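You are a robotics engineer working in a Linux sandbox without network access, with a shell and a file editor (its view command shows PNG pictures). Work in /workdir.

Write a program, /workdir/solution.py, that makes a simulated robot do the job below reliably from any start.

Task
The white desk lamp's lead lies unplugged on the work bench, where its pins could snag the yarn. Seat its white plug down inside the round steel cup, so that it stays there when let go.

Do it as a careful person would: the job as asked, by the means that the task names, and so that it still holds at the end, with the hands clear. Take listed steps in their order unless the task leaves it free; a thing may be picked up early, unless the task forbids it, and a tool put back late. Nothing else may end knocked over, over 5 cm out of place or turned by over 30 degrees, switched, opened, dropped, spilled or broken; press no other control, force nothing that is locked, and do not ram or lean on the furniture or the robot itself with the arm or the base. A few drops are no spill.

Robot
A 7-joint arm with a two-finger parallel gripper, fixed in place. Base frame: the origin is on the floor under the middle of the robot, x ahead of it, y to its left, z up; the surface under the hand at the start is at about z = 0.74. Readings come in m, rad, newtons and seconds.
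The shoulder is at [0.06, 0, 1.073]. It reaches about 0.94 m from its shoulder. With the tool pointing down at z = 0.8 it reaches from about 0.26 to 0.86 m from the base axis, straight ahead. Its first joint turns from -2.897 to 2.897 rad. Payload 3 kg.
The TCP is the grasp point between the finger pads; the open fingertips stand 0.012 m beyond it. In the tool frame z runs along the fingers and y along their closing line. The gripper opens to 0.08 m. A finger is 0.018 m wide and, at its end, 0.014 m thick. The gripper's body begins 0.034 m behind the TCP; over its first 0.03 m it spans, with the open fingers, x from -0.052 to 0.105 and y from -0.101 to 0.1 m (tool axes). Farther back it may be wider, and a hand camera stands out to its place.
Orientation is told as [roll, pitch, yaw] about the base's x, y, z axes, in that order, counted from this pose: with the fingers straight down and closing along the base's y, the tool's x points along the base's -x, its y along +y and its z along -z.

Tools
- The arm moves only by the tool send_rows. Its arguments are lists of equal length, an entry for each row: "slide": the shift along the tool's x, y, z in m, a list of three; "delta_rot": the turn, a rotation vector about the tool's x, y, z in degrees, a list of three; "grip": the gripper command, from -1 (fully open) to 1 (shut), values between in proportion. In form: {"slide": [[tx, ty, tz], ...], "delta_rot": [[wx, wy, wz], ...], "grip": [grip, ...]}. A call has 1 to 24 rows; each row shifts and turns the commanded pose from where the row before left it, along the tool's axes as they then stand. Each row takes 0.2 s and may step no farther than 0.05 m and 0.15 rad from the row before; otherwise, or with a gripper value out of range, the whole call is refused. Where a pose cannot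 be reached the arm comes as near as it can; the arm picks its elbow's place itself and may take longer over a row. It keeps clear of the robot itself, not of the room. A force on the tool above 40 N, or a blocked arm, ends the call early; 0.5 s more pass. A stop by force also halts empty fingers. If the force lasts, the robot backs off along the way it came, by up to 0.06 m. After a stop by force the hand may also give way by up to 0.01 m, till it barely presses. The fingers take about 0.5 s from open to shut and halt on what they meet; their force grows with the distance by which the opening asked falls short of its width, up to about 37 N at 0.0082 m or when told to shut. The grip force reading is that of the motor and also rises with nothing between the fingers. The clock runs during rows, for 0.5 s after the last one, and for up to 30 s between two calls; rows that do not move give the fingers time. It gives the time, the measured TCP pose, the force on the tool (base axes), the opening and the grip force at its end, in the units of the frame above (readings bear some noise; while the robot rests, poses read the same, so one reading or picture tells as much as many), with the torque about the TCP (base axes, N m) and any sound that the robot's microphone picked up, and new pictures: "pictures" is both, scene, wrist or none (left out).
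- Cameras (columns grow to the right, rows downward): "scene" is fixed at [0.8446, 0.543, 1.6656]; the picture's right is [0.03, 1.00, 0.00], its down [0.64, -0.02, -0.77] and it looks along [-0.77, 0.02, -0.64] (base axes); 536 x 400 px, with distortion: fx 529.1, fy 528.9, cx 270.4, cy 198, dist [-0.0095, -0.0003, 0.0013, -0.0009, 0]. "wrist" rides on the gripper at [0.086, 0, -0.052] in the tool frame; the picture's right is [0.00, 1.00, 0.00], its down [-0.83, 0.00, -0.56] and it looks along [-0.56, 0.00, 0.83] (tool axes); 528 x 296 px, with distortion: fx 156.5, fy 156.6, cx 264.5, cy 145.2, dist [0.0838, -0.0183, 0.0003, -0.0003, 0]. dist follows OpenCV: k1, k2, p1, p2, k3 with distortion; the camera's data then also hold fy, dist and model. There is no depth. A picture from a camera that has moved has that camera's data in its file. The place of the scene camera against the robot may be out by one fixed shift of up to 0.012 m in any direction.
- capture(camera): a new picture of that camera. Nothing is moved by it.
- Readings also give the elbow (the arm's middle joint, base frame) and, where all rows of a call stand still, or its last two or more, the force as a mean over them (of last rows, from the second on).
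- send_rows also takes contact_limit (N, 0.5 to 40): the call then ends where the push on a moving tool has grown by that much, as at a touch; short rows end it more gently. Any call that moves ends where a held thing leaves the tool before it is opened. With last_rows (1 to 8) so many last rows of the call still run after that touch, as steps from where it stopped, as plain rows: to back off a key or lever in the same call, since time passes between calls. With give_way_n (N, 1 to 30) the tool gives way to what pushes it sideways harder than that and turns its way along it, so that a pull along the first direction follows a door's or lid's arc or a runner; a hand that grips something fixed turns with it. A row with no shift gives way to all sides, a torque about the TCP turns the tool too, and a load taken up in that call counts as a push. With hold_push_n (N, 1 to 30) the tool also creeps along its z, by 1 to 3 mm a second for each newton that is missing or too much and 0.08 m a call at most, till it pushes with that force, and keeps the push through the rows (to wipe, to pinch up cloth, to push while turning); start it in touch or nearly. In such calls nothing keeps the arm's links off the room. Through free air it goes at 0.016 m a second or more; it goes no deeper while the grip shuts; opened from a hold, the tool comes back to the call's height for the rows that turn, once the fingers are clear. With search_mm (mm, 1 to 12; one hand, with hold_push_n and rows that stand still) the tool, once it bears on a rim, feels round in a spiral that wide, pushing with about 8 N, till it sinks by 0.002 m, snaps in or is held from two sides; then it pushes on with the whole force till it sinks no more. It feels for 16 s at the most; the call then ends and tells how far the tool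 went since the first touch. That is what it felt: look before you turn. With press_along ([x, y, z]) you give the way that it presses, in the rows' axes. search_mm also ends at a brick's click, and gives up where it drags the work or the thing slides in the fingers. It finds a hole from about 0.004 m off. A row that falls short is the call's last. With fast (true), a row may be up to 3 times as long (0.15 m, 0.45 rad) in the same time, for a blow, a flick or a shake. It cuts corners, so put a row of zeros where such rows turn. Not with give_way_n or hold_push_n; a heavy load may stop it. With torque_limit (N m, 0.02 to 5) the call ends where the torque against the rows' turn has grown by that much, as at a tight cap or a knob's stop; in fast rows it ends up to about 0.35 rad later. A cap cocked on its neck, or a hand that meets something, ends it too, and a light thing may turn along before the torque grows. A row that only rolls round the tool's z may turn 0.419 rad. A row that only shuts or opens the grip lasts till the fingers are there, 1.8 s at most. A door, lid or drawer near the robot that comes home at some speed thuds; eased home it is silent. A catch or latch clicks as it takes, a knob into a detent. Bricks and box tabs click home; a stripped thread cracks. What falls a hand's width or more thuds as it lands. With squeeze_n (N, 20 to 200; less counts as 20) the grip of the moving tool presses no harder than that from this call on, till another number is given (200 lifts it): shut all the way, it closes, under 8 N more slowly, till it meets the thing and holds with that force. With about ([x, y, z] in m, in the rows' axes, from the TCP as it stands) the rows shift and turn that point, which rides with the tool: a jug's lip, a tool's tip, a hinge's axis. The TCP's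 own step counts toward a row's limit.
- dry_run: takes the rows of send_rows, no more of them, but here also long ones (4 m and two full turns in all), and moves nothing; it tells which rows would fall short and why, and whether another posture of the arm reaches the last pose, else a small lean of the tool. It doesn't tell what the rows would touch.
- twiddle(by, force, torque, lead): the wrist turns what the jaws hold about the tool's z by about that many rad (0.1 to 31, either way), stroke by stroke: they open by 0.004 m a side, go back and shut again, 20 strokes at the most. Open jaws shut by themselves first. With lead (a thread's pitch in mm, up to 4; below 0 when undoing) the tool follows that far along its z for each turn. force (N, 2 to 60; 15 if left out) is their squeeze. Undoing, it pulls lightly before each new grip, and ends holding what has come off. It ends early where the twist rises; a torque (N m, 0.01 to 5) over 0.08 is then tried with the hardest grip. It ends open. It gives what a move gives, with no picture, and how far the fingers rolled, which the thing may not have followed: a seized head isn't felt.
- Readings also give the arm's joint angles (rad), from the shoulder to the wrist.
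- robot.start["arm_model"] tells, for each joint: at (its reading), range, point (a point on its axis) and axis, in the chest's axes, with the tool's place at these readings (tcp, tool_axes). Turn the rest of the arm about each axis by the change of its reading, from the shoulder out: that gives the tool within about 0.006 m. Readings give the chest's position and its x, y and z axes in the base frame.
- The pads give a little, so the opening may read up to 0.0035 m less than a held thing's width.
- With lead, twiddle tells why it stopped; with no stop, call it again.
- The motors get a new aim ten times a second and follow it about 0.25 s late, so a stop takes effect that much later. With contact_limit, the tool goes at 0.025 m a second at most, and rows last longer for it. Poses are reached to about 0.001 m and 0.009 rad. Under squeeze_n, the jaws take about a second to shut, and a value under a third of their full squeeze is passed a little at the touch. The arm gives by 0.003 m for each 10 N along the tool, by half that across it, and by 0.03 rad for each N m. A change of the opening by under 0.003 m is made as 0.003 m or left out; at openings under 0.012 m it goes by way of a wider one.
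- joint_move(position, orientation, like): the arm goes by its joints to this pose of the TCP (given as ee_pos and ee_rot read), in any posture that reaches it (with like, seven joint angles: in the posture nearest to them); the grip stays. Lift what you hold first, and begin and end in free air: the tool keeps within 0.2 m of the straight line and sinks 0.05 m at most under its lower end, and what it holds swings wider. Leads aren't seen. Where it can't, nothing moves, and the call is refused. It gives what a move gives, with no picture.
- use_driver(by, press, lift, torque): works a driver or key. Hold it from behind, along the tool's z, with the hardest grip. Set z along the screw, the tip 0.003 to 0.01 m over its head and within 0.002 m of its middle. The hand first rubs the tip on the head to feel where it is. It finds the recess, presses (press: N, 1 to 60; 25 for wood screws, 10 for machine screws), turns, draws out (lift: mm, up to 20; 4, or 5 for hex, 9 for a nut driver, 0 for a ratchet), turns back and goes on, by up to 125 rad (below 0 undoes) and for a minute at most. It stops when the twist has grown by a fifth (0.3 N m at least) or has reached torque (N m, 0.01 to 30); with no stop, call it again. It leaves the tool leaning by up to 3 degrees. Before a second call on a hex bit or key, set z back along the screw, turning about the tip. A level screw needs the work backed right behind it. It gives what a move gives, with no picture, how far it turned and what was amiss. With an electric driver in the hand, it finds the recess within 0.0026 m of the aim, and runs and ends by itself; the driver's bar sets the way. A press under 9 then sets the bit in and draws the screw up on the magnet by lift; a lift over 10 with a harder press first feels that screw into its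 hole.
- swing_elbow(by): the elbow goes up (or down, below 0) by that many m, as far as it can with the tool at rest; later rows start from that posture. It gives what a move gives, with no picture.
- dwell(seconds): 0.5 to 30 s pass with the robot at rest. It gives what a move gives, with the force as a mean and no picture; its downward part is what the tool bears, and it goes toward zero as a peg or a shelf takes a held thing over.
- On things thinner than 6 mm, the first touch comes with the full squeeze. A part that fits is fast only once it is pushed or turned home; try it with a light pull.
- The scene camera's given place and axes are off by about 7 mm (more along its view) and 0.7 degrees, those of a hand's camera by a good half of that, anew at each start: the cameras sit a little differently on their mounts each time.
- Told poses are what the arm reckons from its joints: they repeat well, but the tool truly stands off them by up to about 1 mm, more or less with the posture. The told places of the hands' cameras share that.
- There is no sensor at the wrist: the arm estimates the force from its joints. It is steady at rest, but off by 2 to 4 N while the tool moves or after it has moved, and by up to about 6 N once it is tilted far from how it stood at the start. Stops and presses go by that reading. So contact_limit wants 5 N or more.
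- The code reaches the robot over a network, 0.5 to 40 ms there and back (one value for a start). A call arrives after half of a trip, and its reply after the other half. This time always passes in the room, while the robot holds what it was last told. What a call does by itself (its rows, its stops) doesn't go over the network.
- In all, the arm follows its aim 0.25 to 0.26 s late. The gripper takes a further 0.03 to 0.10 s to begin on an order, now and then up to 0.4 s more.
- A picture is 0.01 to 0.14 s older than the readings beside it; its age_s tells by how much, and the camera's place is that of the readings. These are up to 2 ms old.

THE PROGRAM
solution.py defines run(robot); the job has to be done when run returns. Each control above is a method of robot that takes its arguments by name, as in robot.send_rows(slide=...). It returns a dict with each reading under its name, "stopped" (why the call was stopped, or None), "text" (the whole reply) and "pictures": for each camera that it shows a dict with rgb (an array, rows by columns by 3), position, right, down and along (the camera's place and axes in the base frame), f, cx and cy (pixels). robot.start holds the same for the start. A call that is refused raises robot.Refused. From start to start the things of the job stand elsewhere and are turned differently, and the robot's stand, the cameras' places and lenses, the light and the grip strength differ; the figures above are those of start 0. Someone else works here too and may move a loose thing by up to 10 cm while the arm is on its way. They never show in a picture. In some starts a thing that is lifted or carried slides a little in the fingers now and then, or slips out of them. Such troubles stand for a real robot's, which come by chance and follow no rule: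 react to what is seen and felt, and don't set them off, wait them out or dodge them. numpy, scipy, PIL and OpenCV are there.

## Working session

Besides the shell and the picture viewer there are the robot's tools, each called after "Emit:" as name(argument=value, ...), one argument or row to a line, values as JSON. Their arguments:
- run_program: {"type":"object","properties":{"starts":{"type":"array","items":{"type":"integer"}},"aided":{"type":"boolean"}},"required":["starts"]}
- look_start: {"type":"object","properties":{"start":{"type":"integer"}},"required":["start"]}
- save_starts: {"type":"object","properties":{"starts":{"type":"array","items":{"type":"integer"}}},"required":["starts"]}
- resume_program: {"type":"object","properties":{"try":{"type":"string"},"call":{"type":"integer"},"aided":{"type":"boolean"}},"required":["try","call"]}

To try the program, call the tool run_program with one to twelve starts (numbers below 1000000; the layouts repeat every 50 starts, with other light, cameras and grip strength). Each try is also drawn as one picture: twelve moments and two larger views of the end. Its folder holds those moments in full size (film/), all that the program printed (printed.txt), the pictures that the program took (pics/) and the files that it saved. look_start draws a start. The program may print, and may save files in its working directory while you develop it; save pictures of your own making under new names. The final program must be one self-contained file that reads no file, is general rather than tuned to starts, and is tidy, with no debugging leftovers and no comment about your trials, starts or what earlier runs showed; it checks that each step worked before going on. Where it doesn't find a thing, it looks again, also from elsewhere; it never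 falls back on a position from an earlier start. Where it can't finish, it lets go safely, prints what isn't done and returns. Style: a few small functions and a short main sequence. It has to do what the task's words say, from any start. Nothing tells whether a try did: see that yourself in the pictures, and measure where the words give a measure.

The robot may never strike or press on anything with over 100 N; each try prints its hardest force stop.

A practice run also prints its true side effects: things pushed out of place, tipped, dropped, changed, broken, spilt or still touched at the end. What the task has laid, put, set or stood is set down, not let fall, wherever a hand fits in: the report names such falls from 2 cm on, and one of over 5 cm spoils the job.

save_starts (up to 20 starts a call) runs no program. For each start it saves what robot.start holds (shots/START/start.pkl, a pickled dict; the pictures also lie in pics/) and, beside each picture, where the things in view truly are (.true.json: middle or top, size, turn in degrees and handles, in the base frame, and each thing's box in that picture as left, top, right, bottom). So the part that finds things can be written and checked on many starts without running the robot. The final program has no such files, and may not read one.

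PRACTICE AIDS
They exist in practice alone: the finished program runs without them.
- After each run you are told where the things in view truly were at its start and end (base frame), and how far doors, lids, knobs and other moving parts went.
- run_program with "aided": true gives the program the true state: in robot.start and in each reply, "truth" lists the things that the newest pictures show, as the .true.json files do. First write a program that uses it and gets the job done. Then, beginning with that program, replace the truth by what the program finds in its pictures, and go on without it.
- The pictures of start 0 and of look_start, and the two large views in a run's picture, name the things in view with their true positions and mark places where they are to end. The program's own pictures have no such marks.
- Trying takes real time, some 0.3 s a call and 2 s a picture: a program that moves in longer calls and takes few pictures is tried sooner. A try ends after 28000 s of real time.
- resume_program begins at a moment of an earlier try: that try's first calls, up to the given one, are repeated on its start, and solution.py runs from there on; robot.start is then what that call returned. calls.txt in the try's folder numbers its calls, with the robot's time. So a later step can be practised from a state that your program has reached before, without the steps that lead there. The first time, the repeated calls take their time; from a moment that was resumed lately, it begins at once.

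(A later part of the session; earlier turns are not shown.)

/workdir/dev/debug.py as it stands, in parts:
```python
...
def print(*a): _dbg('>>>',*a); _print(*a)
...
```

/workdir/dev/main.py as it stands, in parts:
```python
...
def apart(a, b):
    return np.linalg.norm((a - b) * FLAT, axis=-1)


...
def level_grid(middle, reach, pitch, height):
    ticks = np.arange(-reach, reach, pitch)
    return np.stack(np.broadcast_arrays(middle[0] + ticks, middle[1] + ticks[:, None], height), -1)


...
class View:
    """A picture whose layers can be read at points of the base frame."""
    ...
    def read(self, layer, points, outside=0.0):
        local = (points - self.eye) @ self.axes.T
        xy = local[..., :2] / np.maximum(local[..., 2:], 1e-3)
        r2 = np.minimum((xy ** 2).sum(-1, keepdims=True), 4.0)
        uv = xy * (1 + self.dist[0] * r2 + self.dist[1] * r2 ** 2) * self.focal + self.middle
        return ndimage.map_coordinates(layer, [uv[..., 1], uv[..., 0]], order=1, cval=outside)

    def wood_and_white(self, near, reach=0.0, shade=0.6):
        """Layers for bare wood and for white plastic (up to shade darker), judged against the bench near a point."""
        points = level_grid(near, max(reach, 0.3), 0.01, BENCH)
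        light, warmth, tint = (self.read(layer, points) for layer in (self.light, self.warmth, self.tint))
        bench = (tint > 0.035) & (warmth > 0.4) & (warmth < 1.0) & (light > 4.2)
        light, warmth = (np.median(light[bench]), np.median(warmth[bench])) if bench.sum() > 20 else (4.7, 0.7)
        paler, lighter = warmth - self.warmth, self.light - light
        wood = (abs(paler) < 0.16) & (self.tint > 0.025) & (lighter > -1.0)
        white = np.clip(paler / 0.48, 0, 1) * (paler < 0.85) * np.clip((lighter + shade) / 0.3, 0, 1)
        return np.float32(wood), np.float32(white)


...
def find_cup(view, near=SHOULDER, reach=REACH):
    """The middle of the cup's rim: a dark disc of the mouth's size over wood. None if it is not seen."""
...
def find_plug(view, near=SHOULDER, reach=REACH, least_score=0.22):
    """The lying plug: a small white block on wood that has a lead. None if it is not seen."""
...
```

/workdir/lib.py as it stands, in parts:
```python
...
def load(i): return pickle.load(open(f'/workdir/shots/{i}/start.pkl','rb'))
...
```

Emit:
run_program(
  starts=[5012,61263,82714,170465,233316,359867,404118,566619,610070,777721,845272,913823],
  aided=false,
)

```text
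start 5012: the program ran to its end; ended at 57 s after 43 calls; force stops 0; side effects: none; picture: runs/044_start5012/film.png
truly, at the start (base frame, m): desk lamp plug middle [0.16, 0.784, 0.761], turned 2.0 degrees
truly, at the end (base frame, m): desk lamp plug middle [0.042, 0.449, 0.787], turned 107.0 degrees; steel cup middle [0.036, 0.445, 0.798], turned -11.0 degrees; desk lamp cord middle [0.091, 0.633, 0.789]; woven sample middle [-0.098, 0.777, 0.741], its own corners [[-0.206, 0.671, 0.742], [0.011, 0.676, 0.741], [0.007, 0.876, 0.741], [-0.21, 0.871, 0.741]], 100% lying open; tool drawer middle [-0.182, 0.586, 0.626], slid to 0.0 (shut 0.0, open 0.3); pencil middle [-0.235, 0.75, 0.744], turned 88.0 degrees
truly, parts that move: yarn scale tare button slides from 0 (shut) to 2 (open) mm: -0 at the start, -0 to -0 on the way, -0 at the end; desk lamp switch slides from 0 (shut) to 2 (open) mm: -0 at the start, -0 to -0 on the way, -0 at the end; tool drawer slides from 0 (shut) to 300 (open) mm: 0 at the start, 0 to 0 on the way, 0 at the end
The plug is in the cup.

start 61263: the program ran to its end; ended at 57 s after 45 calls; force stops 0; side effects: none; picture: runs/044_start61263/film.png
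truly, at the start (base frame, m): desk lamp plug middle [0.11, 0.784, 0.761], turned 2.0 degrees; steel cup top [0.039, 0.58, 0.744], turned 93.0 degrees; steel cup middle [0.039, 0.58, 0.798], turned 93.0 degrees
truly, at the end (base frame, m): desk lamp plug middle [0.045, 0.584, 0.788], turned 107.0 degrees; steel cup top [0.039, 0.58, 0.744], turned 93.0 degrees; steel cup middle [0.039, 0.58, 0.798], turned 93.0 degrees; desk lamp cord middle [0.104, 0.76, 0.783]; woven sample middle [-0.148, 0.777, 0.741], its own corners [[-0.256, 0.671, 0.742], [-0.039, 0.676, 0.741], [-0.043, 0.876, 0.741], [-0.26, 0.871, 0.741]], 100% lying open; desk lamp middle [0.031, 0.947, 0.968], turned -87.0 degrees; desk lamp switch middle [0.105, 0.904, 0.762], slid to -0.0 (shut 0.0, open 0.002); yarn scale tare button middle [-0.085, 0.934, 0.759], slid to -0.0 (shut 0.0, open 0.002); pencil middle [-0.285, 0.75, 0.744], turned 88.0 degrees
truly, parts that move: yarn scale tare button slides from 0 (shut) to 2 (open) mm: -0 at the start, -0 to -0 on the way, -0 at the end; desk lamp switch slides from 0 (shut) to 2 (open) mm: -0 at the start, -0 to -0 on the way, -0 at the end
The plug is in the cup.

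start 82714: the program ran to its end; ended at 102 s after 77 calls; force stops 0; side effects: none; picture: runs/044_start82714/film.png
truly, at the start (base frame, m): desk lamp plug middle [0.06, 0.734, 0.761], turned 2.0 degrees; steel cup middle [0.041, 0.539, 0.798], turned -49.0 degrees
truly, at the end (base frame, m): desk lamp plug middle [0.047, 0.543, 0.79], turned 113.0 degrees; steel cup middle [0.042, 0.539, 0.798], turned -49.0 degrees; desk lamp cord middle [0.068, 0.716, 0.783]; desk lamp middle [-0.03, 0.892, 0.968], turned -83.0 degrees; desk lamp switch middle [0.047, 0.854, 0.762], slid to -0.0 (shut 0.0, open 0.002); woven sample middle [-0.198, 0.727, 0.741], its own corners [[-0.306, 0.621, 0.742], [-0.089, 0.626, 0.741], [-0.093, 0.826, 0.741], [-0.31, 0.821, 0.741]], 100% lying open; yarn scale tare button middle [-0.135, 0.884, 0.759], slid to -0.0 (shut 0.0, open 0.002)
truly, parts that move: yarn scale tare button slides from 0 (shut) to 2 (open) mm: -0 at the start, -0 to -0 on the way, -0 at the end; tool drawer slides from 0 (shut) to 300 (open) mm: 0 at the start, 0 to 0 on the way, 0 at the end; desk lamp switch slides from 0 (shut) to 2 (open) mm: -0 at the start, -0 to -0 on the way, -0 at the end
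The plug is in the cup.

start 170465: the program ran to its end; ended at 131 s after 89 calls; force stops 0; side effects: none; picture: runs/044_start170465/film.png
truly, at the start (base frame, m): desk lamp plug middle [0.11, 0.784, 0.761], turned 2.0 degrees; steel cup top [0.002, 0.702, 0.744], turned -87.0 degrees
truly, at the end (base frame, m): desk lamp plug middle [0.009, 0.685, 0.792], turned 112.0 degrees; steel cup top [0.003, 0.681, 0.744], turned -85.0 degrees; steel cup middle [0.003, 0.681, 0.798], turned -85.0 degrees; desk lamp cord middle [0.074, 0.814, 0.78]; desk lamp middle [0.026, 0.949, 0.968], turned -90.0 degrees; woven sample middle [-0.148, 0.777, 0.741], its own corners [[-0.256, 0.671, 0.742], [-0.039, 0.676, 0.741], [-0.043, 0.876, 0.741], [-0.26, 0.871, 0.741]], 100% lying open; desk lamp switch middle [0.099, 0.903, 0.762], slid to -0.0 (shut 0.0, open 0.002); yarn scale tare button middle [-0.085, 0.934, 0.759], slid to -0.0 (shut 0.0, open 0.002); pencil middle [-0.285, 0.75, 0.744], turned 88.0 degrees; yarn scale middle [-0.14, 1.02, 0.749], turned 0.0 degrees; old warp slip middle [-0.375, 0.715, 0.74], its own corners [[-0.442, 0.683, 0.74], [-0.315, 0.672, 0.74], [-0.308, 0.747, 0.74], [-0.435, 0.758, 0.74]], 100% lying open
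truly, parts that move: yarn scale tare button slides from 0 (shut) to 2 (open) mm: -0 at the start, -0 to -0 on the way, -0 at the end; tool drawer slides from 0 (shut) to 300 (open) mm: 0 at the start, 0 to 0 on the way, 0 at the end; desk lamp switch slides from 0 (shut) to 2 (open) mm: -0 at the start, -0 to -0 on the way, -0 at the end
Trouble: the cup is not seen
The plug is in the cup.

start 233316: the program ran to its end; ended at 57 s after 43 calls; force stops 0; side effects: none; picture: runs/044_start233316/film.png
truly, at the start (base frame, m): desk lamp plug middle [0.597, 0.512, 0.761], turned -43.0 degrees; steel cup middle [0.366, 0.491, 0.798], turned -43.0 degrees
truly, at the end (base frame, m): desk lamp plug middle [0.372, 0.488, 0.786], turned 51.0 degrees; steel cup middle [0.366, 0.491, 0.798], turned -43.0 degrees; desk lamp cord middle [0.55, 0.531, 0.784]; woven sample middle [0.41, 0.69, 0.741], its own corners [[0.258, 0.691, 0.742], [0.415, 0.542, 0.741], [0.554, 0.685, 0.741], [0.397, 0.835, 0.741]], 100% lying open; desk lamp middle [0.654, 0.689, 0.968], turned -140.0 degrees; pencil middle [0.293, 0.767, 0.744], turned 43.0 degrees; desk lamp switch middle [0.665, 0.604, 0.762], slid to -0.0 (shut 0.0, open 0.002); yarn scale tare button middle [0.565, 0.756, 0.759], slid to -0.0 (shut 0.0, open 0.002); tool drawer middle [0.215, 0.614, 0.626], slid to 0.0 (shut 0.0, open 0.3); old warp slip middle [0.205, 0.806, 0.74], its own corners [[0.135, 0.83, 0.74], [0.217, 0.733, 0.74], [0.275, 0.782, 0.74], [0.193, 0.879, 0.74]], 100% lying open; yarn scale middle [0.587, 0.856, 0.749], turned -45.0 degrees
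truly, parts that move: yarn scale tare button slides from 0 (shut) to 2 (open) mm: -0 at the start, -0 to -0 on the way, -0 at the end; desk lamp switch slides from 0 (shut) to 2 (open) mm: -0 at the start, -0 to -0 on the way, -0 at the end; tool drawer slides from 0 (shut) to 300 (open) mm: 0 at the start, 0 to 0 on the way, 0 at the end
The plug is in the cup.

start 359867: the program ran to its end; ended at 57 s after 42 calls; force stops 0; side effects: none; picture: runs/044_start359867/film.png
truly, at the start (base frame, m): desk lamp plug middle [0.632, 0.477, 0.761], turned -43.0 degrees; steel cup top [0.235, 0.414, 0.744], turned -80.0 degrees; steel cup middle [0.235, 0.414, 0.798], turned -80.0 degrees
truly, at the end (base frame, m): desk lamp plug middle [0.241, 0.412, 0.789], turned 54.0 degrees; steel cup middle [0.235, 0.415, 0.798], turned -80.0 degrees; desk lamp cord middle [0.423, 0.474, 0.785]; woven sample middle [0.445, 0.654, 0.741], its own corners [[0.293, 0.656, 0.742], [0.45, 0.506, 0.741], [0.589, 0.65, 0.741], [0.432, 0.8, 0.741]], 100% lying open; pencil middle [0.329, 0.732, 0.744], turned 43.0 degrees; old warp slip middle [0.24, 0.771, 0.74], its own corners [[0.171, 0.795, 0.74], [0.252, 0.698, 0.74], [0.31, 0.747, 0.74], [0.229, 0.844, 0.74]], 100% lying open
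truly, parts that move: yarn scale tare button slides from 0 (shut) to 2 (open) mm: -0 at the start, -0 to -0 on the way, -0 at the end; desk lamp switch slides from 0 (shut) to 2 (open) mm: -0 at the start, -0 to -0 on the way, -0 at the end; tool drawer slides from 0 (shut) to 300 (open) mm: 0 at the start, 0 to 0 on the way, 0 at the end
The plug is in the cup.

start 404118: the program ran to its end; ended at 56 s after 42 calls; force stops 0; side effects: none; picture: runs/044_start404118/film.png
truly, at the start (base frame, m): desk lamp plug middle [0.16, 0.784, 0.761], turned 2.0 degrees; steel cup top [0.023, 0.583, 0.744], turned 159.0 degrees; steel cup middle [0.023, 0.583, 0.798], turned 159.0 degrees
truly, at the end (base frame, m): desk lamp plug middle [0.029, 0.586, 0.789], turned 99.0 degrees; steel cup top [0.023, 0.583, 0.744], turned 159.0 degrees; steel cup middle [0.023, 0.583, 0.798], turned 159.0 degrees; desk lamp cord middle [0.115, 0.75, 0.783]; woven sample middle [-0.098, 0.777, 0.741], its own corners [[-0.206, 0.671, 0.742], [0.011, 0.676, 0.741], [0.007, 0.876, 0.741], [-0.21, 0.871, 0.741]], 100% lying open; desk lamp middle [0.073, 0.95, 0.968], turned -97.0 degrees; desk lamp switch middle [0.138, 0.894, 0.762], slid to -0.0 (shut 0.0, open 0.002); pencil middle [-0.235, 0.75, 0.744], turned 88.0 degrees; yarn scale tare button middle [-0.035, 0.934, 0.759], slid to -0.0 (shut 0.0, open 0.002); tool drawer middle [-0.182, 0.586, 0.626], slid to 0.0 (shut 0.0, open 0.3); old warp slip middle [-0.325, 0.715, 0.74], its own corners [[-0.392, 0.683, 0.74], [-0.265, 0.672, 0.74], [-0.258, 0.747, 0.74], [-0.385, 0.758, 0.74]], 100% lying open
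truly, parts that move: yarn scale tare button slides from 0 (shut) to 2 (open) mm: -0 at the start, -0 to -0 on the way, -0 at the end; desk lamp switch slides from 0 (shut) to 2 (open) mm: -0 at the start, -0 to -0 on the way, -0 at the end; tool drawer slides from 0 (shut) to 300 (open) mm: 0 at the start, 0 to 0 on the way, 0 at the end
The plug is in the cup.

start 566619: the program ran to its end; ended at 58 s after 43 calls; force stops 0; side effects: none; picture: runs/044_start566619/film.png
truly, at the start (base frame, m): desk lamp plug middle [0.597, 0.442, 0.761], turned -43.0 degrees; steel cup top [0.253, 0.407, 0.744], turned 101.0 degrees
truly, at the end (base frame, m): desk lamp plug middle [0.259, 0.404, 0.786], turned 46.0 degrees; steel cup top [0.253, 0.407, 0.744], turned 101.0 degrees; steel cup middle [0.253, 0.407, 0.798], turned 101.0 degrees; desk lamp cord middle [0.441, 0.448, 0.784]; woven sample middle [0.409, 0.619, 0.741], its own corners [[0.258, 0.62, 0.742], [0.415, 0.471, 0.741], [0.554, 0.615, 0.741], [0.396, 0.765, 0.741]], 100% lying open; pencil middle [0.293, 0.697, 0.744], turned 43.0 degrees; tool drawer middle [0.215, 0.544, 0.626], slid to 0.0 (shut 0.0, open 0.3); old warp slip middle [0.205, 0.735, 0.74], its own corners [[0.135, 0.76, 0.74], [0.216, 0.662, 0.74], [0.275, 0.711, 0.74], [0.193, 0.809, 0.74]], 100% lying open; desk lamp switch middle [0.622, 0.545, 0.762], slid to -0.0 (shut 0.0, open 0.002); desk lamp middle [0.664, 0.62, 0.968], turned -177.0 degrees; yarn scale tare button middle [0.565, 0.685, 0.759], slid to -0.0 (shut 0.0, open 0.002)
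truly, parts that move: yarn scale tare button slides from 0 (shut) to 2 (open) mm: -0 at the start, -0 to -0 on the way, -0 at the end; desk lamp switch slides from 0 (shut) to 2 (open) mm: -0 at the start, -0 to -0 on the way, -0 at the end; tool drawer slides from 0 (shut) to 300 (open) mm: 0 at the start, 0 to 0 on the way, 0 at the end
The plug is in the cup.

start 610070: the program ran to its end; ended at 55 s after 41 calls; force stops 0; side effects: none; picture: runs/044_start610070/film.png
truly, at the start (base frame, m): desk lamp plug middle [0.11, 0.784, 0.761], turned 2.0 degrees; steel cup middle [0.113, 0.568, 0.798], turned 88.0 degrees
truly, at the end (base frame, m): desk lamp plug middle [0.118, 0.572, 0.788], turned 114.0 degrees; steel cup middle [0.113, 0.568, 0.798], turned 87.0 degrees; desk lamp cord middle [0.139, 0.759, 0.783]; desk lamp middle [0.024, 0.94, 0.968], turned -78.0 degrees; desk lamp switch middle [0.104, 0.909, 0.762], slid to -0.0 (shut 0.0, open 0.002); woven sample middle [-0.148, 0.777, 0.741], its own corners [[-0.256, 0.671, 0.742], [-0.039, 0.676, 0.741], [-0.043, 0.876, 0.741], [-0.26, 0.871, 0.741]], 100% lying open; yarn scale tare button middle [-0.085, 0.934, 0.759], slid to -0.0 (shut 0.0, open 0.002)
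truly, parts that move: yarn scale tare button slides from 0 (shut) to 2 (open) mm: -0 at the start, -0 to -0 on the way, -0 at the end; desk lamp switch slides from 0 (shut) to 2 (open) mm: -0 at the start, -0 to -0 on the way, -0 at the end
The plug is in the cup.

start 777721: the program ran to its end; ended at 56 s after 41 calls; force stops 0; side effects: none; picture: runs/044_start777721/film.png
truly, at the start (base frame, m): desk lamp plug middle [0.597, 0.512, 0.761], turned -43.0 degrees; steel cup middle [0.304, 0.516, 0.798], turned -94.0 degrees
truly, at the end (base frame, m): desk lamp plug middle [0.311, 0.513, 0.788], turned 48.0 degrees; steel cup middle [0.304, 0.516, 0.798], turned -94.0 degrees; desk lamp cord middle [0.495, 0.543, 0.783]; woven sample middle [0.41, 0.69, 0.741], its own corners [[0.258, 0.691, 0.742], [0.415, 0.542, 0.741], [0.554, 0.685, 0.741], [0.397, 0.835, 0.741]], 100% lying open; pencil middle [0.293, 0.767, 0.744], turned 43.0 degrees; old warp slip middle [0.205, 0.806, 0.74], its own corners [[0.135, 0.83, 0.74], [0.217, 0.733, 0.74], [0.275, 0.782, 0.74], [0.193, 0.879, 0.74]], 100% lying open; tool drawer middle [0.215, 0.614, 0.626], slid to 0.0 (shut 0.0, open 0.3); yarn scale tare button middle [0.565, 0.756, 0.759], slid to -0.0 (shut 0.0, open 0.002); desk lamp switch middle [0.643, 0.614, 0.762], slid to -0.0 (shut 0.0, open 0.002); desk lamp middle [0.664, 0.698, 0.968], turned -161.0 degrees
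truly, parts that move: yarn scale tare button slides from 0 (shut) to 2 (open) mm: -0 at the start, -0 to -0 on the way, -0 at the end; desk lamp switch slides from 0 (shut) to 2 (open) mm: -0 at the start, -0 to -0 on the way, -0 at the end; tool drawer slides from 0 (shut) to 300 (open) mm: 0 at the start, 0 to 0 on the way, 0 at the end
The plug is in the cup.

start 845272: the program ran to its end; ended at 58 s after 42 calls; force stops 0; side effects: none; picture: runs/044_start845272/film.png
truly, at the start (base frame, m): desk lamp plug middle [0.11, 0.834, 0.761], turned 2.0 degrees
truly, at the end (base frame, m): desk lamp plug middle [0.012, 0.504, 0.789], turned 108.0 degrees; steel cup middle [0.006, 0.5, 0.798], turned -9.0 degrees; desk lamp cord middle [0.055, 0.689, 0.786]; woven sample middle [-0.148, 0.827, 0.741], its own corners [[-0.256, 0.721, 0.742], [-0.039, 0.726, 0.741], [-0.043, 0.926, 0.741], [-0.26, 0.921, 0.741]], 100% lying open; tool drawer middle [-0.232, 0.636, 0.626], slid to 0.0 (shut 0.0, open 0.3)
truly, parts that move: yarn scale tare button slides from 0 (shut) to 2 (open) mm: -0 at the start, -0 to -0 on the way, -0 at the end; desk lamp switch slides from 0 (shut) to 2 (open) mm: -0 at the start, -0 to -0 on the way, -0 at the end; tool drawer slides from 0 (shut) to 300 (open) mm: 0 at the start, 0 to 0 on the way, 0 at the end
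The plug is in the cup.

start 913823: the program ran to its end; ended at 62 s after 47 calls; force stops 0; side effects: none; picture: runs/044_start913823/film.png
truly, at the start (base frame, m): desk lamp plug middle [0.668, 0.442, 0.761], turned -43.0 degrees; steel cup top [0.322, 0.53, 0.744], turned -180.0 degrees; steel cup middle [0.322, 0.53, 0.798], turned -180.0 degrees
truly, at the end (base frame, m): desk lamp plug middle [0.328, 0.526, 0.787], turned 38.0 degrees; steel cup top [0.322, 0.531, 0.744], turned 180.0 degrees; steel cup middle [0.322, 0.531, 0.798], turned 180.0 degrees; desk lamp cord middle [0.514, 0.516, 0.783]; pencil middle [0.364, 0.697, 0.744], turned 43.0 degrees; woven sample middle [0.48, 0.619, 0.741], its own corners [[0.329, 0.62, 0.742], [0.486, 0.471, 0.741], [0.625, 0.615, 0.741], [0.467, 0.764, 0.741]], 100% lying open; old warp slip middle [0.276, 0.735, 0.74], its own corners [[0.206, 0.76, 0.74], [0.287, 0.662, 0.74], [0.346, 0.711, 0.74], [0.264, 0.808, 0.74]], 100% lying open; tool drawer middle [0.286, 0.544, 0.626], slid to 0.0 (shut 0.0, open 0.3); yarn scale tare button middle [0.636, 0.685, 0.759], slid to -0.0 (shut 0.0, open 0.002); warp card middle [0.17, 0.834, 0.74], turned -41.0 degrees; desk lamp switch middle [0.688, 0.559, 0.762], slid to -0.0 (shut 0.0, open 0.002); desk lamp middle [0.735, 0.631, 0.968], turned 180.0 degrees; ball winder crank middle [0.51, 0.913, 0.769], turned to -0.0 degrees (shut 0.0, open 360.0); yarn scale middle [0.658, 0.785, 0.749], turned -45.0 degrees
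truly, parts that move: yarn scale tare button slides from 0 (shut) to 2 (open) mm: -0 at the start, -0 to -0 on the way, -0 at the end; desk lamp switch slides from 0 (shut) to 2 (open) mm: -0 at the start, -0 to -0 on the way, -0 at the end; tool drawer slides from 0 (shut) to 300 (open) mm: 0 at the start, 0 to 0 on the way, 0 at the end; ball winder crank turns from 0 (shut) to 360 (open) degrees: -0 at the start, -0 to -0 on the way, -0 at the end
The plug is in the cup.
```

View /workdir/runs/044_start170465/film.png

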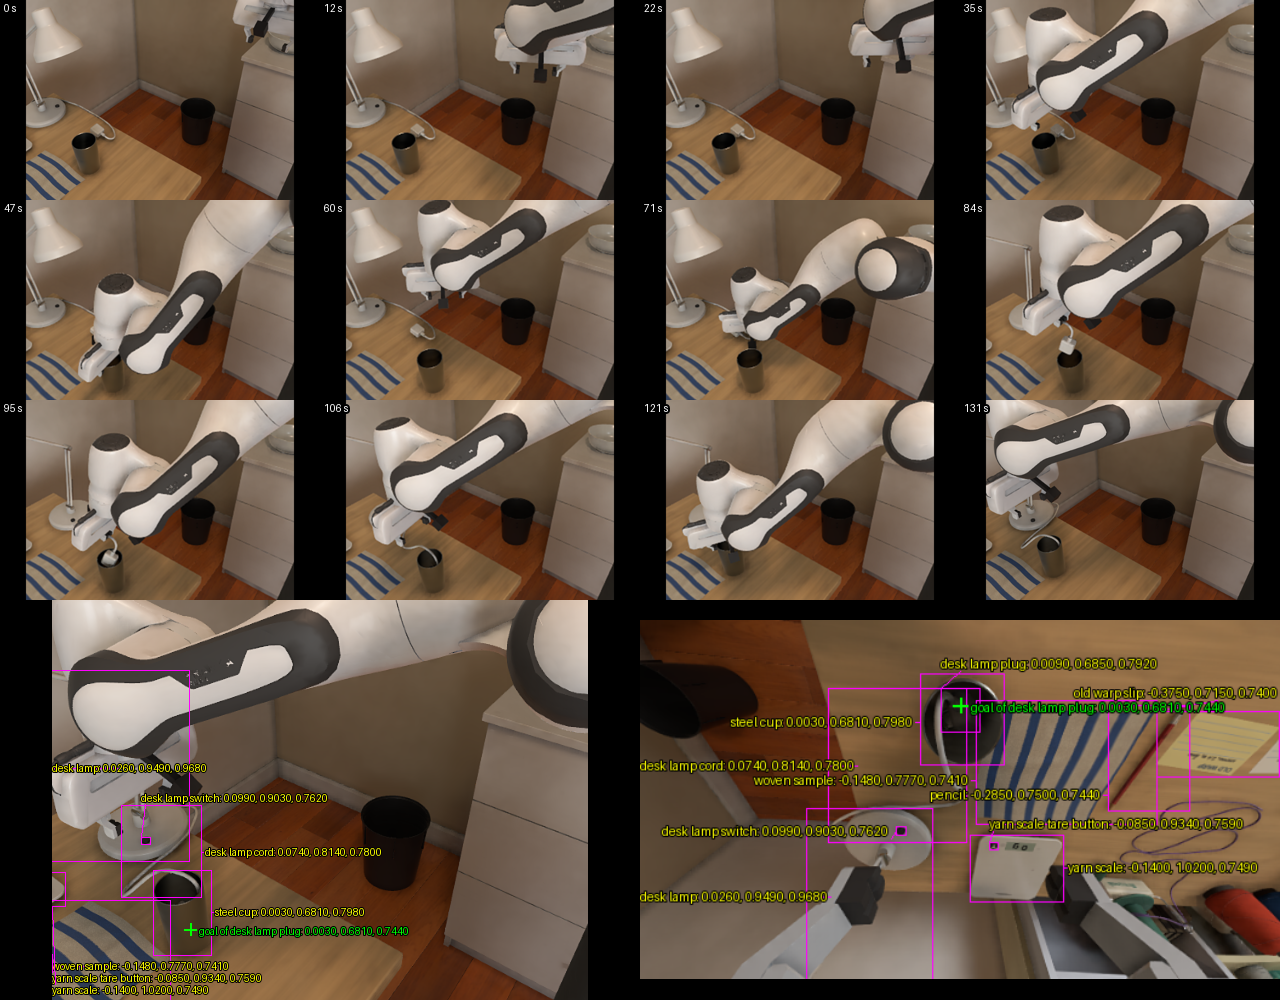

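```bash
cd /workdir && cut -c1-170 runs/044_start170465/calls.txt | head -100; ls runs/044_start170465/pics | head -70
```

```text
1 2.9 s joint_move
2 3.6 s send_rows
3 4.4 s send_rows
4 5.1 s send_rows
5 7.7 s send_rows
6 8.4 s send_rows
7 11.9 s send_rows
8 12.6 s send_rows
9 17.1 s send_rows
10 17.8 s send_rows
11 21.7 s send_rows
12 22.4 s send_rows
13 24.3 s send_rows
14 25.0 s send_rows
15 27.5 s send_rows
16 28.2 s send_rows
17 29.7 s send_rows
18 34.9 s send_rows
19 35.6 s send_rows
20 36.7 s send_rows
21 37.4 s send_rows
22 40.6 s send_rows
23 41.7 s send_rows
24 42.4 s send_rows
25 46.5 s send_rows
26 47.6 s send_rows
27 48.5 s send_rows
28 51.1 s send_rows
29 52.8 s send_rows
30 53.9 s send_rows
31 54.6 s send_rows
32 56.4 s send_rows
33 57.1 s send_rows
34 60.2 s send_rows
35 61.0 s send_rows
36 62.2 s send_rows
37 64.3 s send_rows
38 65.8 s send_rows
39 67.1 s send_rows
40 69.8 s send_rows
41 70.5 s send_rows
42 71.4 s send_rows
43 72.1 s send_rows
44 73.0 s send_rows
45 74.5 s send_rows
46 76.1 s send_rows
47 78.8 s send_rows
48 79.5 s send_rows
49 82.5 s send_rows
50 83.3 s send_rows
51 84.1 s send_rows
52 84.8 s send_rows
53 86.1 s send_rows
54 86.8 s send_rows
55 87.7 s send_rows
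56 88.4 s send_rows
57 89.2 s send_rows
58 90.6 s send_rows
59 91.3 s send_rows
60 92.7 s send_rows
61 93.4 s send_rows
62 94.9 s send_rows
63 95.6 s send_rows
64 97.0 s send_rows
65 97.8 s send_rows
66 100.4 s send_rows
67 101.3 s send_rows
68 102.8 s send_rows
69 104.0 s send_rows
70 104.9 s send_rows
71 105.6 s send_rows
72 106.3 s send_rows
73 107.6 s send_rows
74 108.3 s send_rows
75 110.0 s send_rows
76 110.8 s send_rows
77 113.9 s send_rows
78 115.0 s send_rows
79 115.7 s send_rows
80 119.6 s send_rows
81 121.0 s send_rows
82 122.0 s send_rows
83 124.5 s send_rows
84 126.0 s send_rows
85 127.5 s send_rows
86 128.2 s send_rows
87 129.4 s send_rows
88 130.1 s send_rows
89 131.4 s send_rows
000_scene.json
000_scene.png
000_wrist.json
000_wrist.png
002_wrist.json
002_wrist.png
004_wrist.json
004_wrist.png
007_wrist.json
007_wrist.png
010_wrist.json
010_wrist.png
013_wrist.json
013_wrist.png
015_wrist.json
015_wrist.png
018_wrist.json
018_wrist.png
021_wrist.json
021_wrist.png
025_wrist.json
025_wrist.png
027_wrist.json
027_wrist.png
040_wrist.json
040_wrist.png
042_wrist.json
042_wrist.png
045_wrist.json
045_wrist.png
061_wrist.json
061_wrist.png
063_wrist.json
063_wrist.png
066_wrist.json
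066_wrist.png
068_wrist.json
068_wrist.png
070_wrist.json
070_wrist.png
074_wrist.json
074_wrist.png
076_wrist.json
076_wrist.png
079_wrist.json
079_wrist.png
081_wrist.json
081_wrist.png
088_wrist.json
088_wrist.png
092_wrist.json
092_wrist.png
094_wrist.json
094_wrist.png
107_wrist.json
107_wrist.png
109_wrist.json
109_wrist.png
```

```bash
cd /workdir && cat > tmp/rp.py <<'E'
import sys,json,cv2,numpy as np
sys.path.insert(0,'/workdir/dev')
import main as M
def shot(p):
    d=json.load(open(p+'.json')); d['rgb']=cv2.imread(p+'.png')[...,::-1].copy(); return d
if __name__=='__main__':
    d='runs/044_start170465/pics/'
    s=shot(d+'000_scene'); print({k:v for k,v in s.items() if k!='rgb'})
    v=M.View(s); print(M.find_plug(v),M.find_cup(v))
    ims=[cv2.resize(cv2.imread(d+'000_scene.png'),(528,394))[:394]]
    for n in ('000','002','004','007','010','013','015','018'):
        s=shot(d+n+'_wrist'); v=M.View(s); print(n,np.round(s['position'],3),np.round(s['along'],2),M.find_cup(v))
        im=np.zeros((394,528,3),np.uint8); im[:296]=s['rgb'][...,::-1]; cv2.putText(im,n,(3,16),0,.5,(0,255,0),2); ims.append(im)
    cv2.imwrite('tmp/v.png',np.vstack([np.hstack(ims[i:i+3]) for i in (0,3,6)]))
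E
python tmp/rp.py
```

```text
{'position': [-0.3052, 0.1883, 1.41], 'right': [0.5964, -0.8027, 0.0], 'down': [-0.4834, -0.3592, -0.7983], 'along': [0.6408, 0.4761, -0.6022], 'f': 529.1, 'cx': 270.4, 'cy': 198.0, 'fy': 528.9, 'dist': [-0.0095, -0.0003, 0.0013, -0.0009, 0], 'model': 'radial', 'age_s': 0.083}
None None
000 [0.297 0.358 1.168] [ 0.56 -0.   -0.83] None
002 [0.304 0.271 1.113] [ 0.49  0.54 -0.69] None
004 [0.304 0.271 1.113] [ 0.49  0.54 -0.69] None
007 [0.444 0.106 1.112] [ 0.25  0.68 -0.69] [-0.005   0.7084  0.855 ]
010 [0.149 0.38  1.114] [ 0.63  0.35 -0.69] None
013 [ 0.494 -0.03   1.112] [ 0.16  0.7  -0.69] None
015 [0.24  0.325 1.113] [ 0.56  0.46 -0.69] None
018 [0.305 0.27  1.113] [ 0.48  0.54 -0.69] None
```

View /workdir/tmp/v.png

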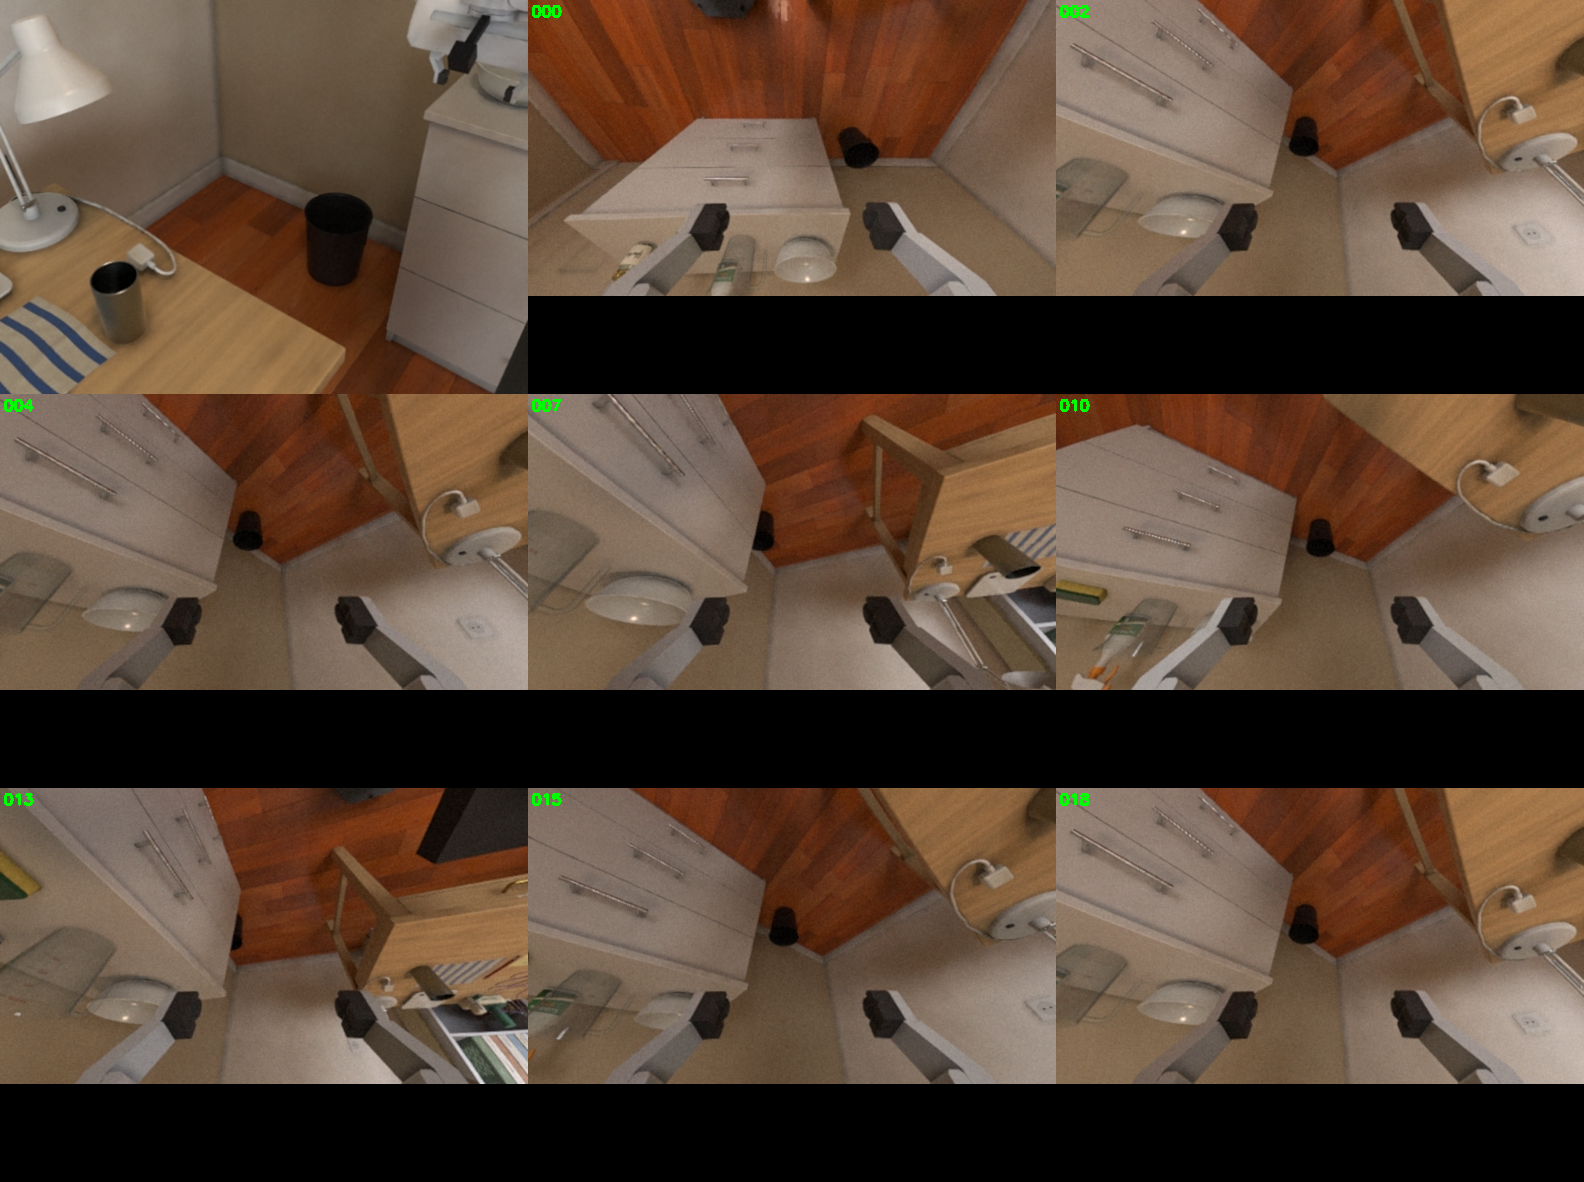

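```bash
cd /workdir && cat > tmp/rp2.py <<'E'
import sys; sys.path.insert(0,'tmp')
from rp import *
s=shot('runs/044_start170465/pics/000_scene'); v=M.View(s)
pts=M.level_grid(M.SHOULDER,M.REACH,0.01,M.BENCH)
l,w,t=(v.read(x,pts) for x in (v.light,v.warmth,v.tint))
b=(t>0.035)&(w>0.4)&(w<1.0)&(l>4.2)
print(b.sum(),np.median(l[b]),np.median(w[b]))
for name,(x,y) in dict(wood=(220,330),wood2=(90,240),wall=(300,80),wall2=(150,80),plug=(142,260),floor=(280,300),chest=(470,250)).items():
    print(name,[round(float(a[y-2:y+3,x-2:x+3].mean()),3) for a in (v.light,v.warmth,v.tint)])
wood,white=v.wood_and_white(M.SHOULDER,M.REACH)
m=((v.tint>0.035)&(v.warmth>0.4)&(v.warmth<1)&(v.light>4.2))
cv2.imwrite('tmp/v.png',np.hstack([s['rgb'][...,::-1]]+[np.repeat((x*255).astype(np.uint8)[...,None],3,2) for x in (m,wood,white)]))
for near,reach in ((np.array([0.0,0.7,0]),0.3),(np.array([0.0,0.7,0]),0.5)):
    print(M.find_cup(v,near,reach),M.find_plug(v,near,reach))
E
python tmp/rp2.py; ls shots | wc -l; ls tmp
```

```text
2078 4.461002 0.4883146
wood [4.796, 0.665, 0.079]
wood2 [4.677, 0.618, 0.073]
wall [4.525, 0.399, 0.03]
wall2 [4.817, 0.228, 0.005]
plug [5.015, 0.218, 0.029]
floor [4.055, 1.269, 0.038]
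chest [4.651, 0.257, -0.013]
[-0.00768889  0.68875556  0.855     ] None
[-0.00768889  0.68875556  0.855     ] None
70
all.png
col.py
cup1.py
ends.py
fg.png
fg.py
fg2.py
fg3.py
fp.py
fp2.py
fp3.py
fp4.py
glob1.py
hang.py
hg1.py
hg2.py
hg3.py
hg4.pkl
hg4.py
hg5.pkl
hg5.py
hg6.py
hv.py
lamp.py
lo.py
lt.py
m0.png
m12.png
pins.py
pl1.py
r15
ret.py
rp.py
rp2.py
sc.py
sc1.py
scene.png
seat.py
spot.py
v.png
vi.py
vw.py
wrist.png
z.png
z2.png
```

View /workdir/tmp/v.png

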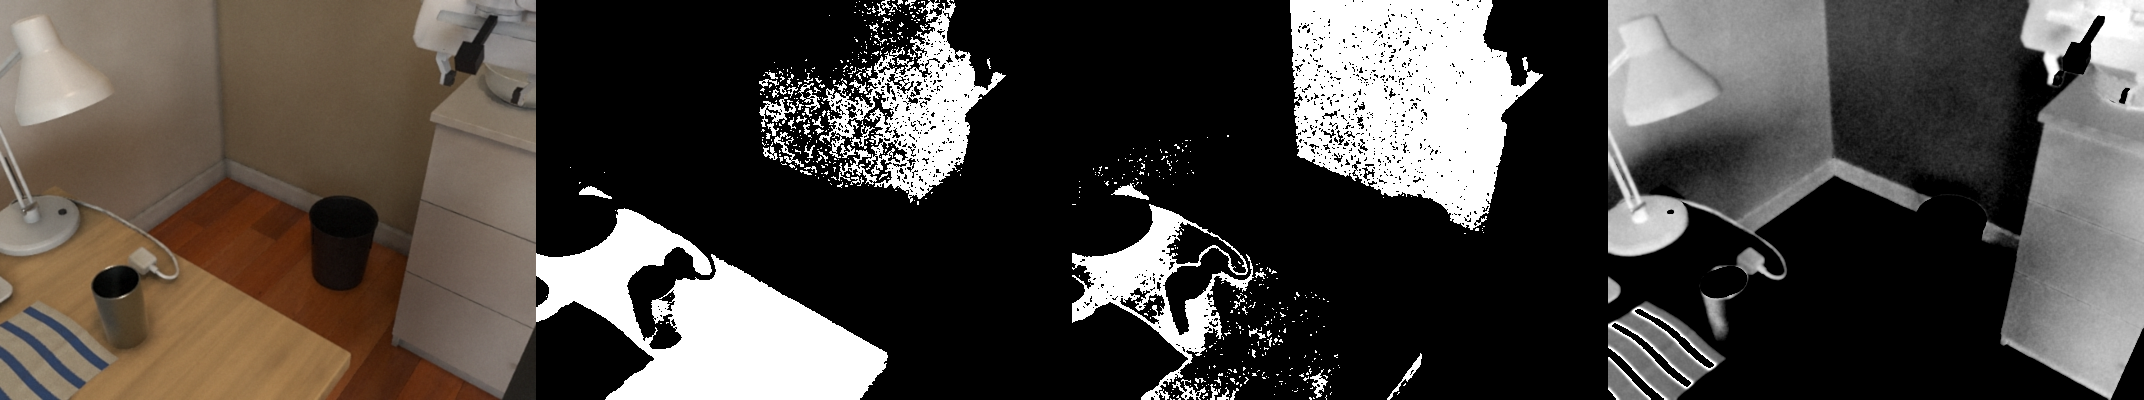

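Emit:
save_starts(
  starts=[1000,1001,1002,1003,1004,1005,1006,1007,1008,1009,1010,1011,1012,1013,1014,1015,1016,1017,1018,1019],
)

```text
shots/1000: start.pkl, pics/000_scene.true.json, pics/000_wrist.true.json
shots/1001: start.pkl, pics/000_scene.true.json, pics/000_wrist.true.json
shots/1002: start.pkl, pics/000_scene.true.json, pics/000_wrist.true.json
shots/1003: start.pkl, pics/000_scene.true.json, pics/000_wrist.true.json
shots/1004: start.pkl, pics/000_scene.true.json, pics/000_wrist.true.json
shots/1005: start.pkl, pics/000_scene.true.json, pics/000_wrist.true.json
shots/1006: start.pkl, pics/000_scene.true.json, pics/000_wrist.true.json
shots/1007: start.pkl, pics/000_scene.true.json, pics/000_wrist.true.json
shots/1008: start.pkl, pics/000_scene.true.json, pics/000_wrist.true.json
shots/1009: start.pkl, pics/000_scene.true.json, pics/000_wrist.true.json
shots/1010: start.pkl, pics/000_scene.true.json, pics/000_wrist.true.json
shots/1011: start.pkl, pics/000_scene.true.json, pics/000_wrist.true.json
shots/1012: start.pkl, pics/000_scene.true.json, pics/000_wrist.true.json
shots/1013: start.pkl, pics/000_scene.true.json, pics/000_wrist.true.json
shots/1014: start.pkl, pics/000_scene.true.json, pics/000_wrist.true.json
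shots/1015: start.pkl, pics/000_scene.true.json, pics/000_wrist.true.json
shots/1016: start.pkl, pics/000_scene.true.json, pics/000_wrist.true.json
shots/1017: start.pkl, pics/000_scene.true.json, pics/000_wrist.true.json
shots/1018: start.pkl, pics/000_scene.true.json, pics/000_wrist.true.json
shots/1019: start.pkl, pics/000_scene.true.json, pics/000_wrist.true.json
```

Emit:
save_starts(
  starts=[1020,1021,1022,1023,1024,1025,1026,1027,1028,1029,1030,1031,1032,1033,1034,1035,1036,1037,1038,1039],
)

```text
shots/1020: start.pkl, pics/000_scene.true.json, pics/000_wrist.true.json
shots/1021: start.pkl, pics/000_scene.true.json, pics/000_wrist.true.json
shots/1022: start.pkl, pics/000_scene.true.json, pics/000_wrist.true.json
shots/1023: start.pkl, pics/000_scene.true.json, pics/000_wrist.true.json
shots/1024: start.pkl, pics/000_scene.true.json, pics/000_wrist.true.json
shots/1025: start.pkl, pics/000_scene.true.json, pics/000_wrist.true.json
shots/1026: start.pkl, pics/000_scene.true.json, pics/000_wrist.true.json
shots/1027: start.pkl, pics/000_scene.true.json, pics/000_wrist.true.json
shots/1028: start.pkl, pics/000_scene.true.json, pics/000_wrist.true.json
shots/1029: start.pkl, pics/000_scene.true.json, pics/000_wrist.true.json
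shots/1030: start.pkl, pics/000_scene.true.json, pics/000_wrist.true.json
shots/1031: start.pkl, pics/000_scene.true.json, pics/000_wrist.true.json
shots/1032: start.pkl, pics/000_scene.true.json, pics/000_wrist.true.json
shots/1033: start.pkl, pics/000_scene.true.json, pics/000_wrist.true.json
shots/1034: start.pkl, pics/000_scene.true.json, pics/000_wrist.true.json
shots/1035: start.pkl, pics/000_scene.true.json, pics/000_wrist.true.json
shots/1036: start.pkl, pics/000_scene.true.json, pics/000_wrist.true.json
shots/1037: start.pkl, pics/000_scene.true.json, pics/000_wrist.true.json
shots/1038: start.pkl, pics/000_scene.true.json, pics/000_wrist.true.json
shots/1039: start.pkl, pics/000_scene.true.json, pics/000_wrist.true.json
```

Emit:
save_starts(
  starts=[1040,1041,1042,1043,1044,1045,1046,1047,1048,1049,1065,1115,1165,1215,1265,1315,1082,1086,1097,1092],
)

```text
shots/1040: start.pkl, pics/000_scene.true.json, pics/000_wrist.true.json
shots/1041: start.pkl, pics/000_scene.true.json, pics/000_wrist.true.json
shots/1042: start.pkl, pics/000_scene.true.json, pics/000_wrist.true.json
shots/1043: start.pkl, pics/000_scene.true.json, pics/000_wrist.true.json
shots/1044: start.pkl, pics/000_scene.true.json, pics/000_wrist.true.json
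shots/1045: start.pkl, pics/000_scene.true.json, pics/000_wrist.true.json
shots/1046: start.pkl, pics/000_scene.true.json, pics/000_wrist.true.json
shots/1047: start.pkl, pics/000_scene.true.json, pics/000_wrist.true.json
shots/1048: start.pkl, pics/000_scene.true.json, pics/000_wrist.true.json
shots/1049: start.pkl, pics/000_scene.true.json, pics/000_wrist.true.json
shots/1065: start.pkl, pics/000_scene.true.json, pics/000_wrist.true.json
shots/1115: start.pkl, pics/000_scene.true.json, pics/000_wrist.true.json
shots/1165: start.pkl, pics/000_scene.true.json, pics/000_wrist.true.json
shots/1215: start.pkl, pics/000_scene.true.json, pics/000_wrist.true.json
shots/1265: start.pkl, pics/000_scene.true.json, pics/000_wrist.true.json
shots/1315: start.pkl, pics/000_scene.true.json, pics/000_wrist.true.json
shots/1082: start.pkl, pics/000_scene.true.json, pics/000_wrist.true.json
shots/1086: start.pkl, pics/000_scene.true.json, pics/000_wrist.true.json
shots/1097: start.pkl, pics/000_scene.true.json, pics/000_wrist.true.json
shots/1092: start.pkl, pics/000_scene.true.json, pics/000_wrist.true.json
```

```bash
cd /workdir && nproc && cat > tmp/rough.py <<'E'
import sys,glob,json,pickle,importlib,os,numpy as np,cv2
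os.environ['OMP_NUM_THREADS']='1'
sys.path[:0]=['dev','tmp']
from multiprocessing import Pool
M=importlib.import_module(sys.argv[1])
def shot(p):
    d=json.load(open(p+'.json')); d['rgb']=cv2.imread(p+'.png')[...,::-1].copy(); return d
truth={}
for f in glob.glob('shots/*/pics/*.true.json'):
    n=int(f.split('/')[1])%50
    for t in json.load(open(f))['things']:
        if t['name']=='desk lamp plug': truth.setdefault(n,{})['plug']=np.array(t['centre'])
        if t['name']=='steel cup': truth.setdefault(n,{})['cup']=np.array(t.get('centre',t.get('top')))
for f in glob.glob('runs/0[234]*/log.pkl'):
    n=int(f.split('start')[1].split('/')[0])%50
    if 'cup' in truth.get(n,{}): continue
    for e in pickle.load(open(f,'rb'))[:4]:
        if 'steel cup' in e['truth']: truth.setdefault(n,{})['cup']=np.array(e['truth']['steel cup']['centre']); break
truth.setdefault(34,{}).setdefault('cup',np.array([.095,.629,.8]))
items={}
for p in glob.glob('shots/*/pics/000_scene.png'): items[int(p.split('/')[1])]=p[:-4]
for p in glob.glob('runs/04*/pics/000_scene.png'): items.setdefault(int(p.split('start')[1].split('/')[0]),p[:-4])
def one(n):
    v=M.View(shot(items[n])); T=truth[n%50]
    p,c=M.find_plug(v),M.find_cup(v)
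    return n,None if p is None else round(float(M.apart(p.middle,T['plug'])),3),None if c is None else round(float(M.apart(c,T['cup'])),3) if 'cup' in T else -1
if __name__=='__main__':
    R=Pool(8).map(one,sorted(items))
    print(len(R),'plug found',sum(r[1] is not None for r in R),'cup found',sum(r[2] is not None for r in R))
    print('neither',[r[0] for r in R if r[1] is None and r[2] is None])
    print('wrong plug',[r for r in R if r[1] is not None and r[1]>.04])
    print('wrong cup',[r for r in R if r[2] is not None and r[2]>.04])
    print('no plug',[r[0] for r in R if r[1] is None]); print('no cup',[r[0] for r in R if r[2] is None])
E
time python tmp/rough.py main_v5
```

```text
2
182 plug found 179 cup found 180
neither [133704, 170465]
wrong plug [(120, 0.046, 0.033)]
wrong cup []
no plug [100, 133704, 170465]
no cup [133704, 170465]
real	1m10.524s
user	1m57.634s
sys	0m19.768s
```

```bash
cd /workdir && python - <<'E'
s=open('dev/main.py').read()
old="""        light, warmth = (np.median(light[bench]), np.median(warmth[bench])) if bench.sum() > 20 else (4.7, 0.7)
"""
new="""        if bench.sum() > 20:
            bench &= tint > np.percentile(tint[bench], 90) - 0.03  # a wall of much the same colour is less yellow
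            light, warmth = np.median(light[bench]), np.median(warmth[bench])
        else:
            light, warmth = 4.7, 0.7
"""
assert old in s
s=s.replace(old,new)
open('dev/main.py','w').write(s)
E
time python tmp/rough.py main
cat > tmp/ref.py <<'E'
import sys,glob,pickle,numpy as np
sys.path[:0]=['dev']
import main as M
def refs(v,near,reach):
    pts=M.level_grid(near,max(reach,.3),0.01,M.BENCH)
    l,w,t=(v.read(x,pts) for x in (v.light,v.warmth,v.tint))
    b=(t>0.035)&(w>0.4)&(w<1.0)&(l>4.2)
    if b.sum()<=20: return None
    b2=b&(t>np.percentile(t[b],90)-0.03)
    return np.median(l[b2])-np.median(l[b]),np.median(w[b2])-np.median(w[b]),b2.sum()/b.sum()
R={}
for f in sorted(glob.glob('runs/03[34]*/log.pkl')+glob.glob('runs/040*/log.pkl')):
    for e in pickle.load(open(f,'rb'))[1:]:
        if 'wrist' not in e['pictures'] or 'steel cup' not in e['truth']: continue
        v=M.View(e['pictures']['wrist']); cup=np.array(e['truth']['steel cup']['centre'])
        for nm,near,reach in ((('wide',M.SHOULDER,M.REACH),('half',cup,.5)) if e['tag']=='survey' else ((e['tag'],cup,0),)):
            r=refs(v,near,reach)
            if r: R.setdefault(nm,[]).append(r)
for k,r in R.items():
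    r=np.array(r); print(k,len(r),'dlight',np.percentile(r[:,0],[0,50,100]).round(3),'dwarm',np.percentile(r[:,1],[0,50,100]).round(3),'kept',np.percentile(r[:,2],[0,50]).round(2))
E
python tmp/ref.py
```

```text
182 plug found 181 cup found 182
neither []
wrong plug [(120, 0.045, 0.033)]
wrong cup []
no plug [170465]
no cup []
get_ready 30 dlight [-0.007  0.     0.004] dwarm [0.    0.001 0.003] kept [0.91 0.97]
wide 87 dlight [-0.     0.015  0.098] dwarm [0.    0.009 0.024] kept [0.66 0.86]
half 87 dlight [-0.002  0.003  0.015] dwarm [0.    0.003 0.006] kept [0.83 0.94]
look_at_cup 74 dlight [-0.004  0.     0.005] dwarm [0.    0.001 0.003] kept [0.94 0.98]
shift_cup 37 dlight [-0.002  0.001  0.006] dwarm [0.    0.001 0.004] kept [0.92 0.97]
look_at_plug 42 dlight [-0.016  0.     0.011] dwarm [-0.001  0.001  0.019] kept [0.85 0.98]
aim_plug 26 dlight [-0.001  0.001  0.005] dwarm [0.    0.001 0.003] kept [0.95 0.97]
look_into_cup 81 dlight [-0.002  0.     0.008] dwarm [0.    0.001 0.002] kept [0.91 0.99]
lower_plug 108 dlight [-0.006  0.     0.007] dwarm [0.    0.001 0.003] kept [0.91 0.97]
look_under_hand 92 dlight [-0.009  0.     0.005] dwarm [-0.001  0.001  0.003] kept [0.85 0.98]
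real	1m16.238s
user	2m6.795s
sys	0m21.451s
```

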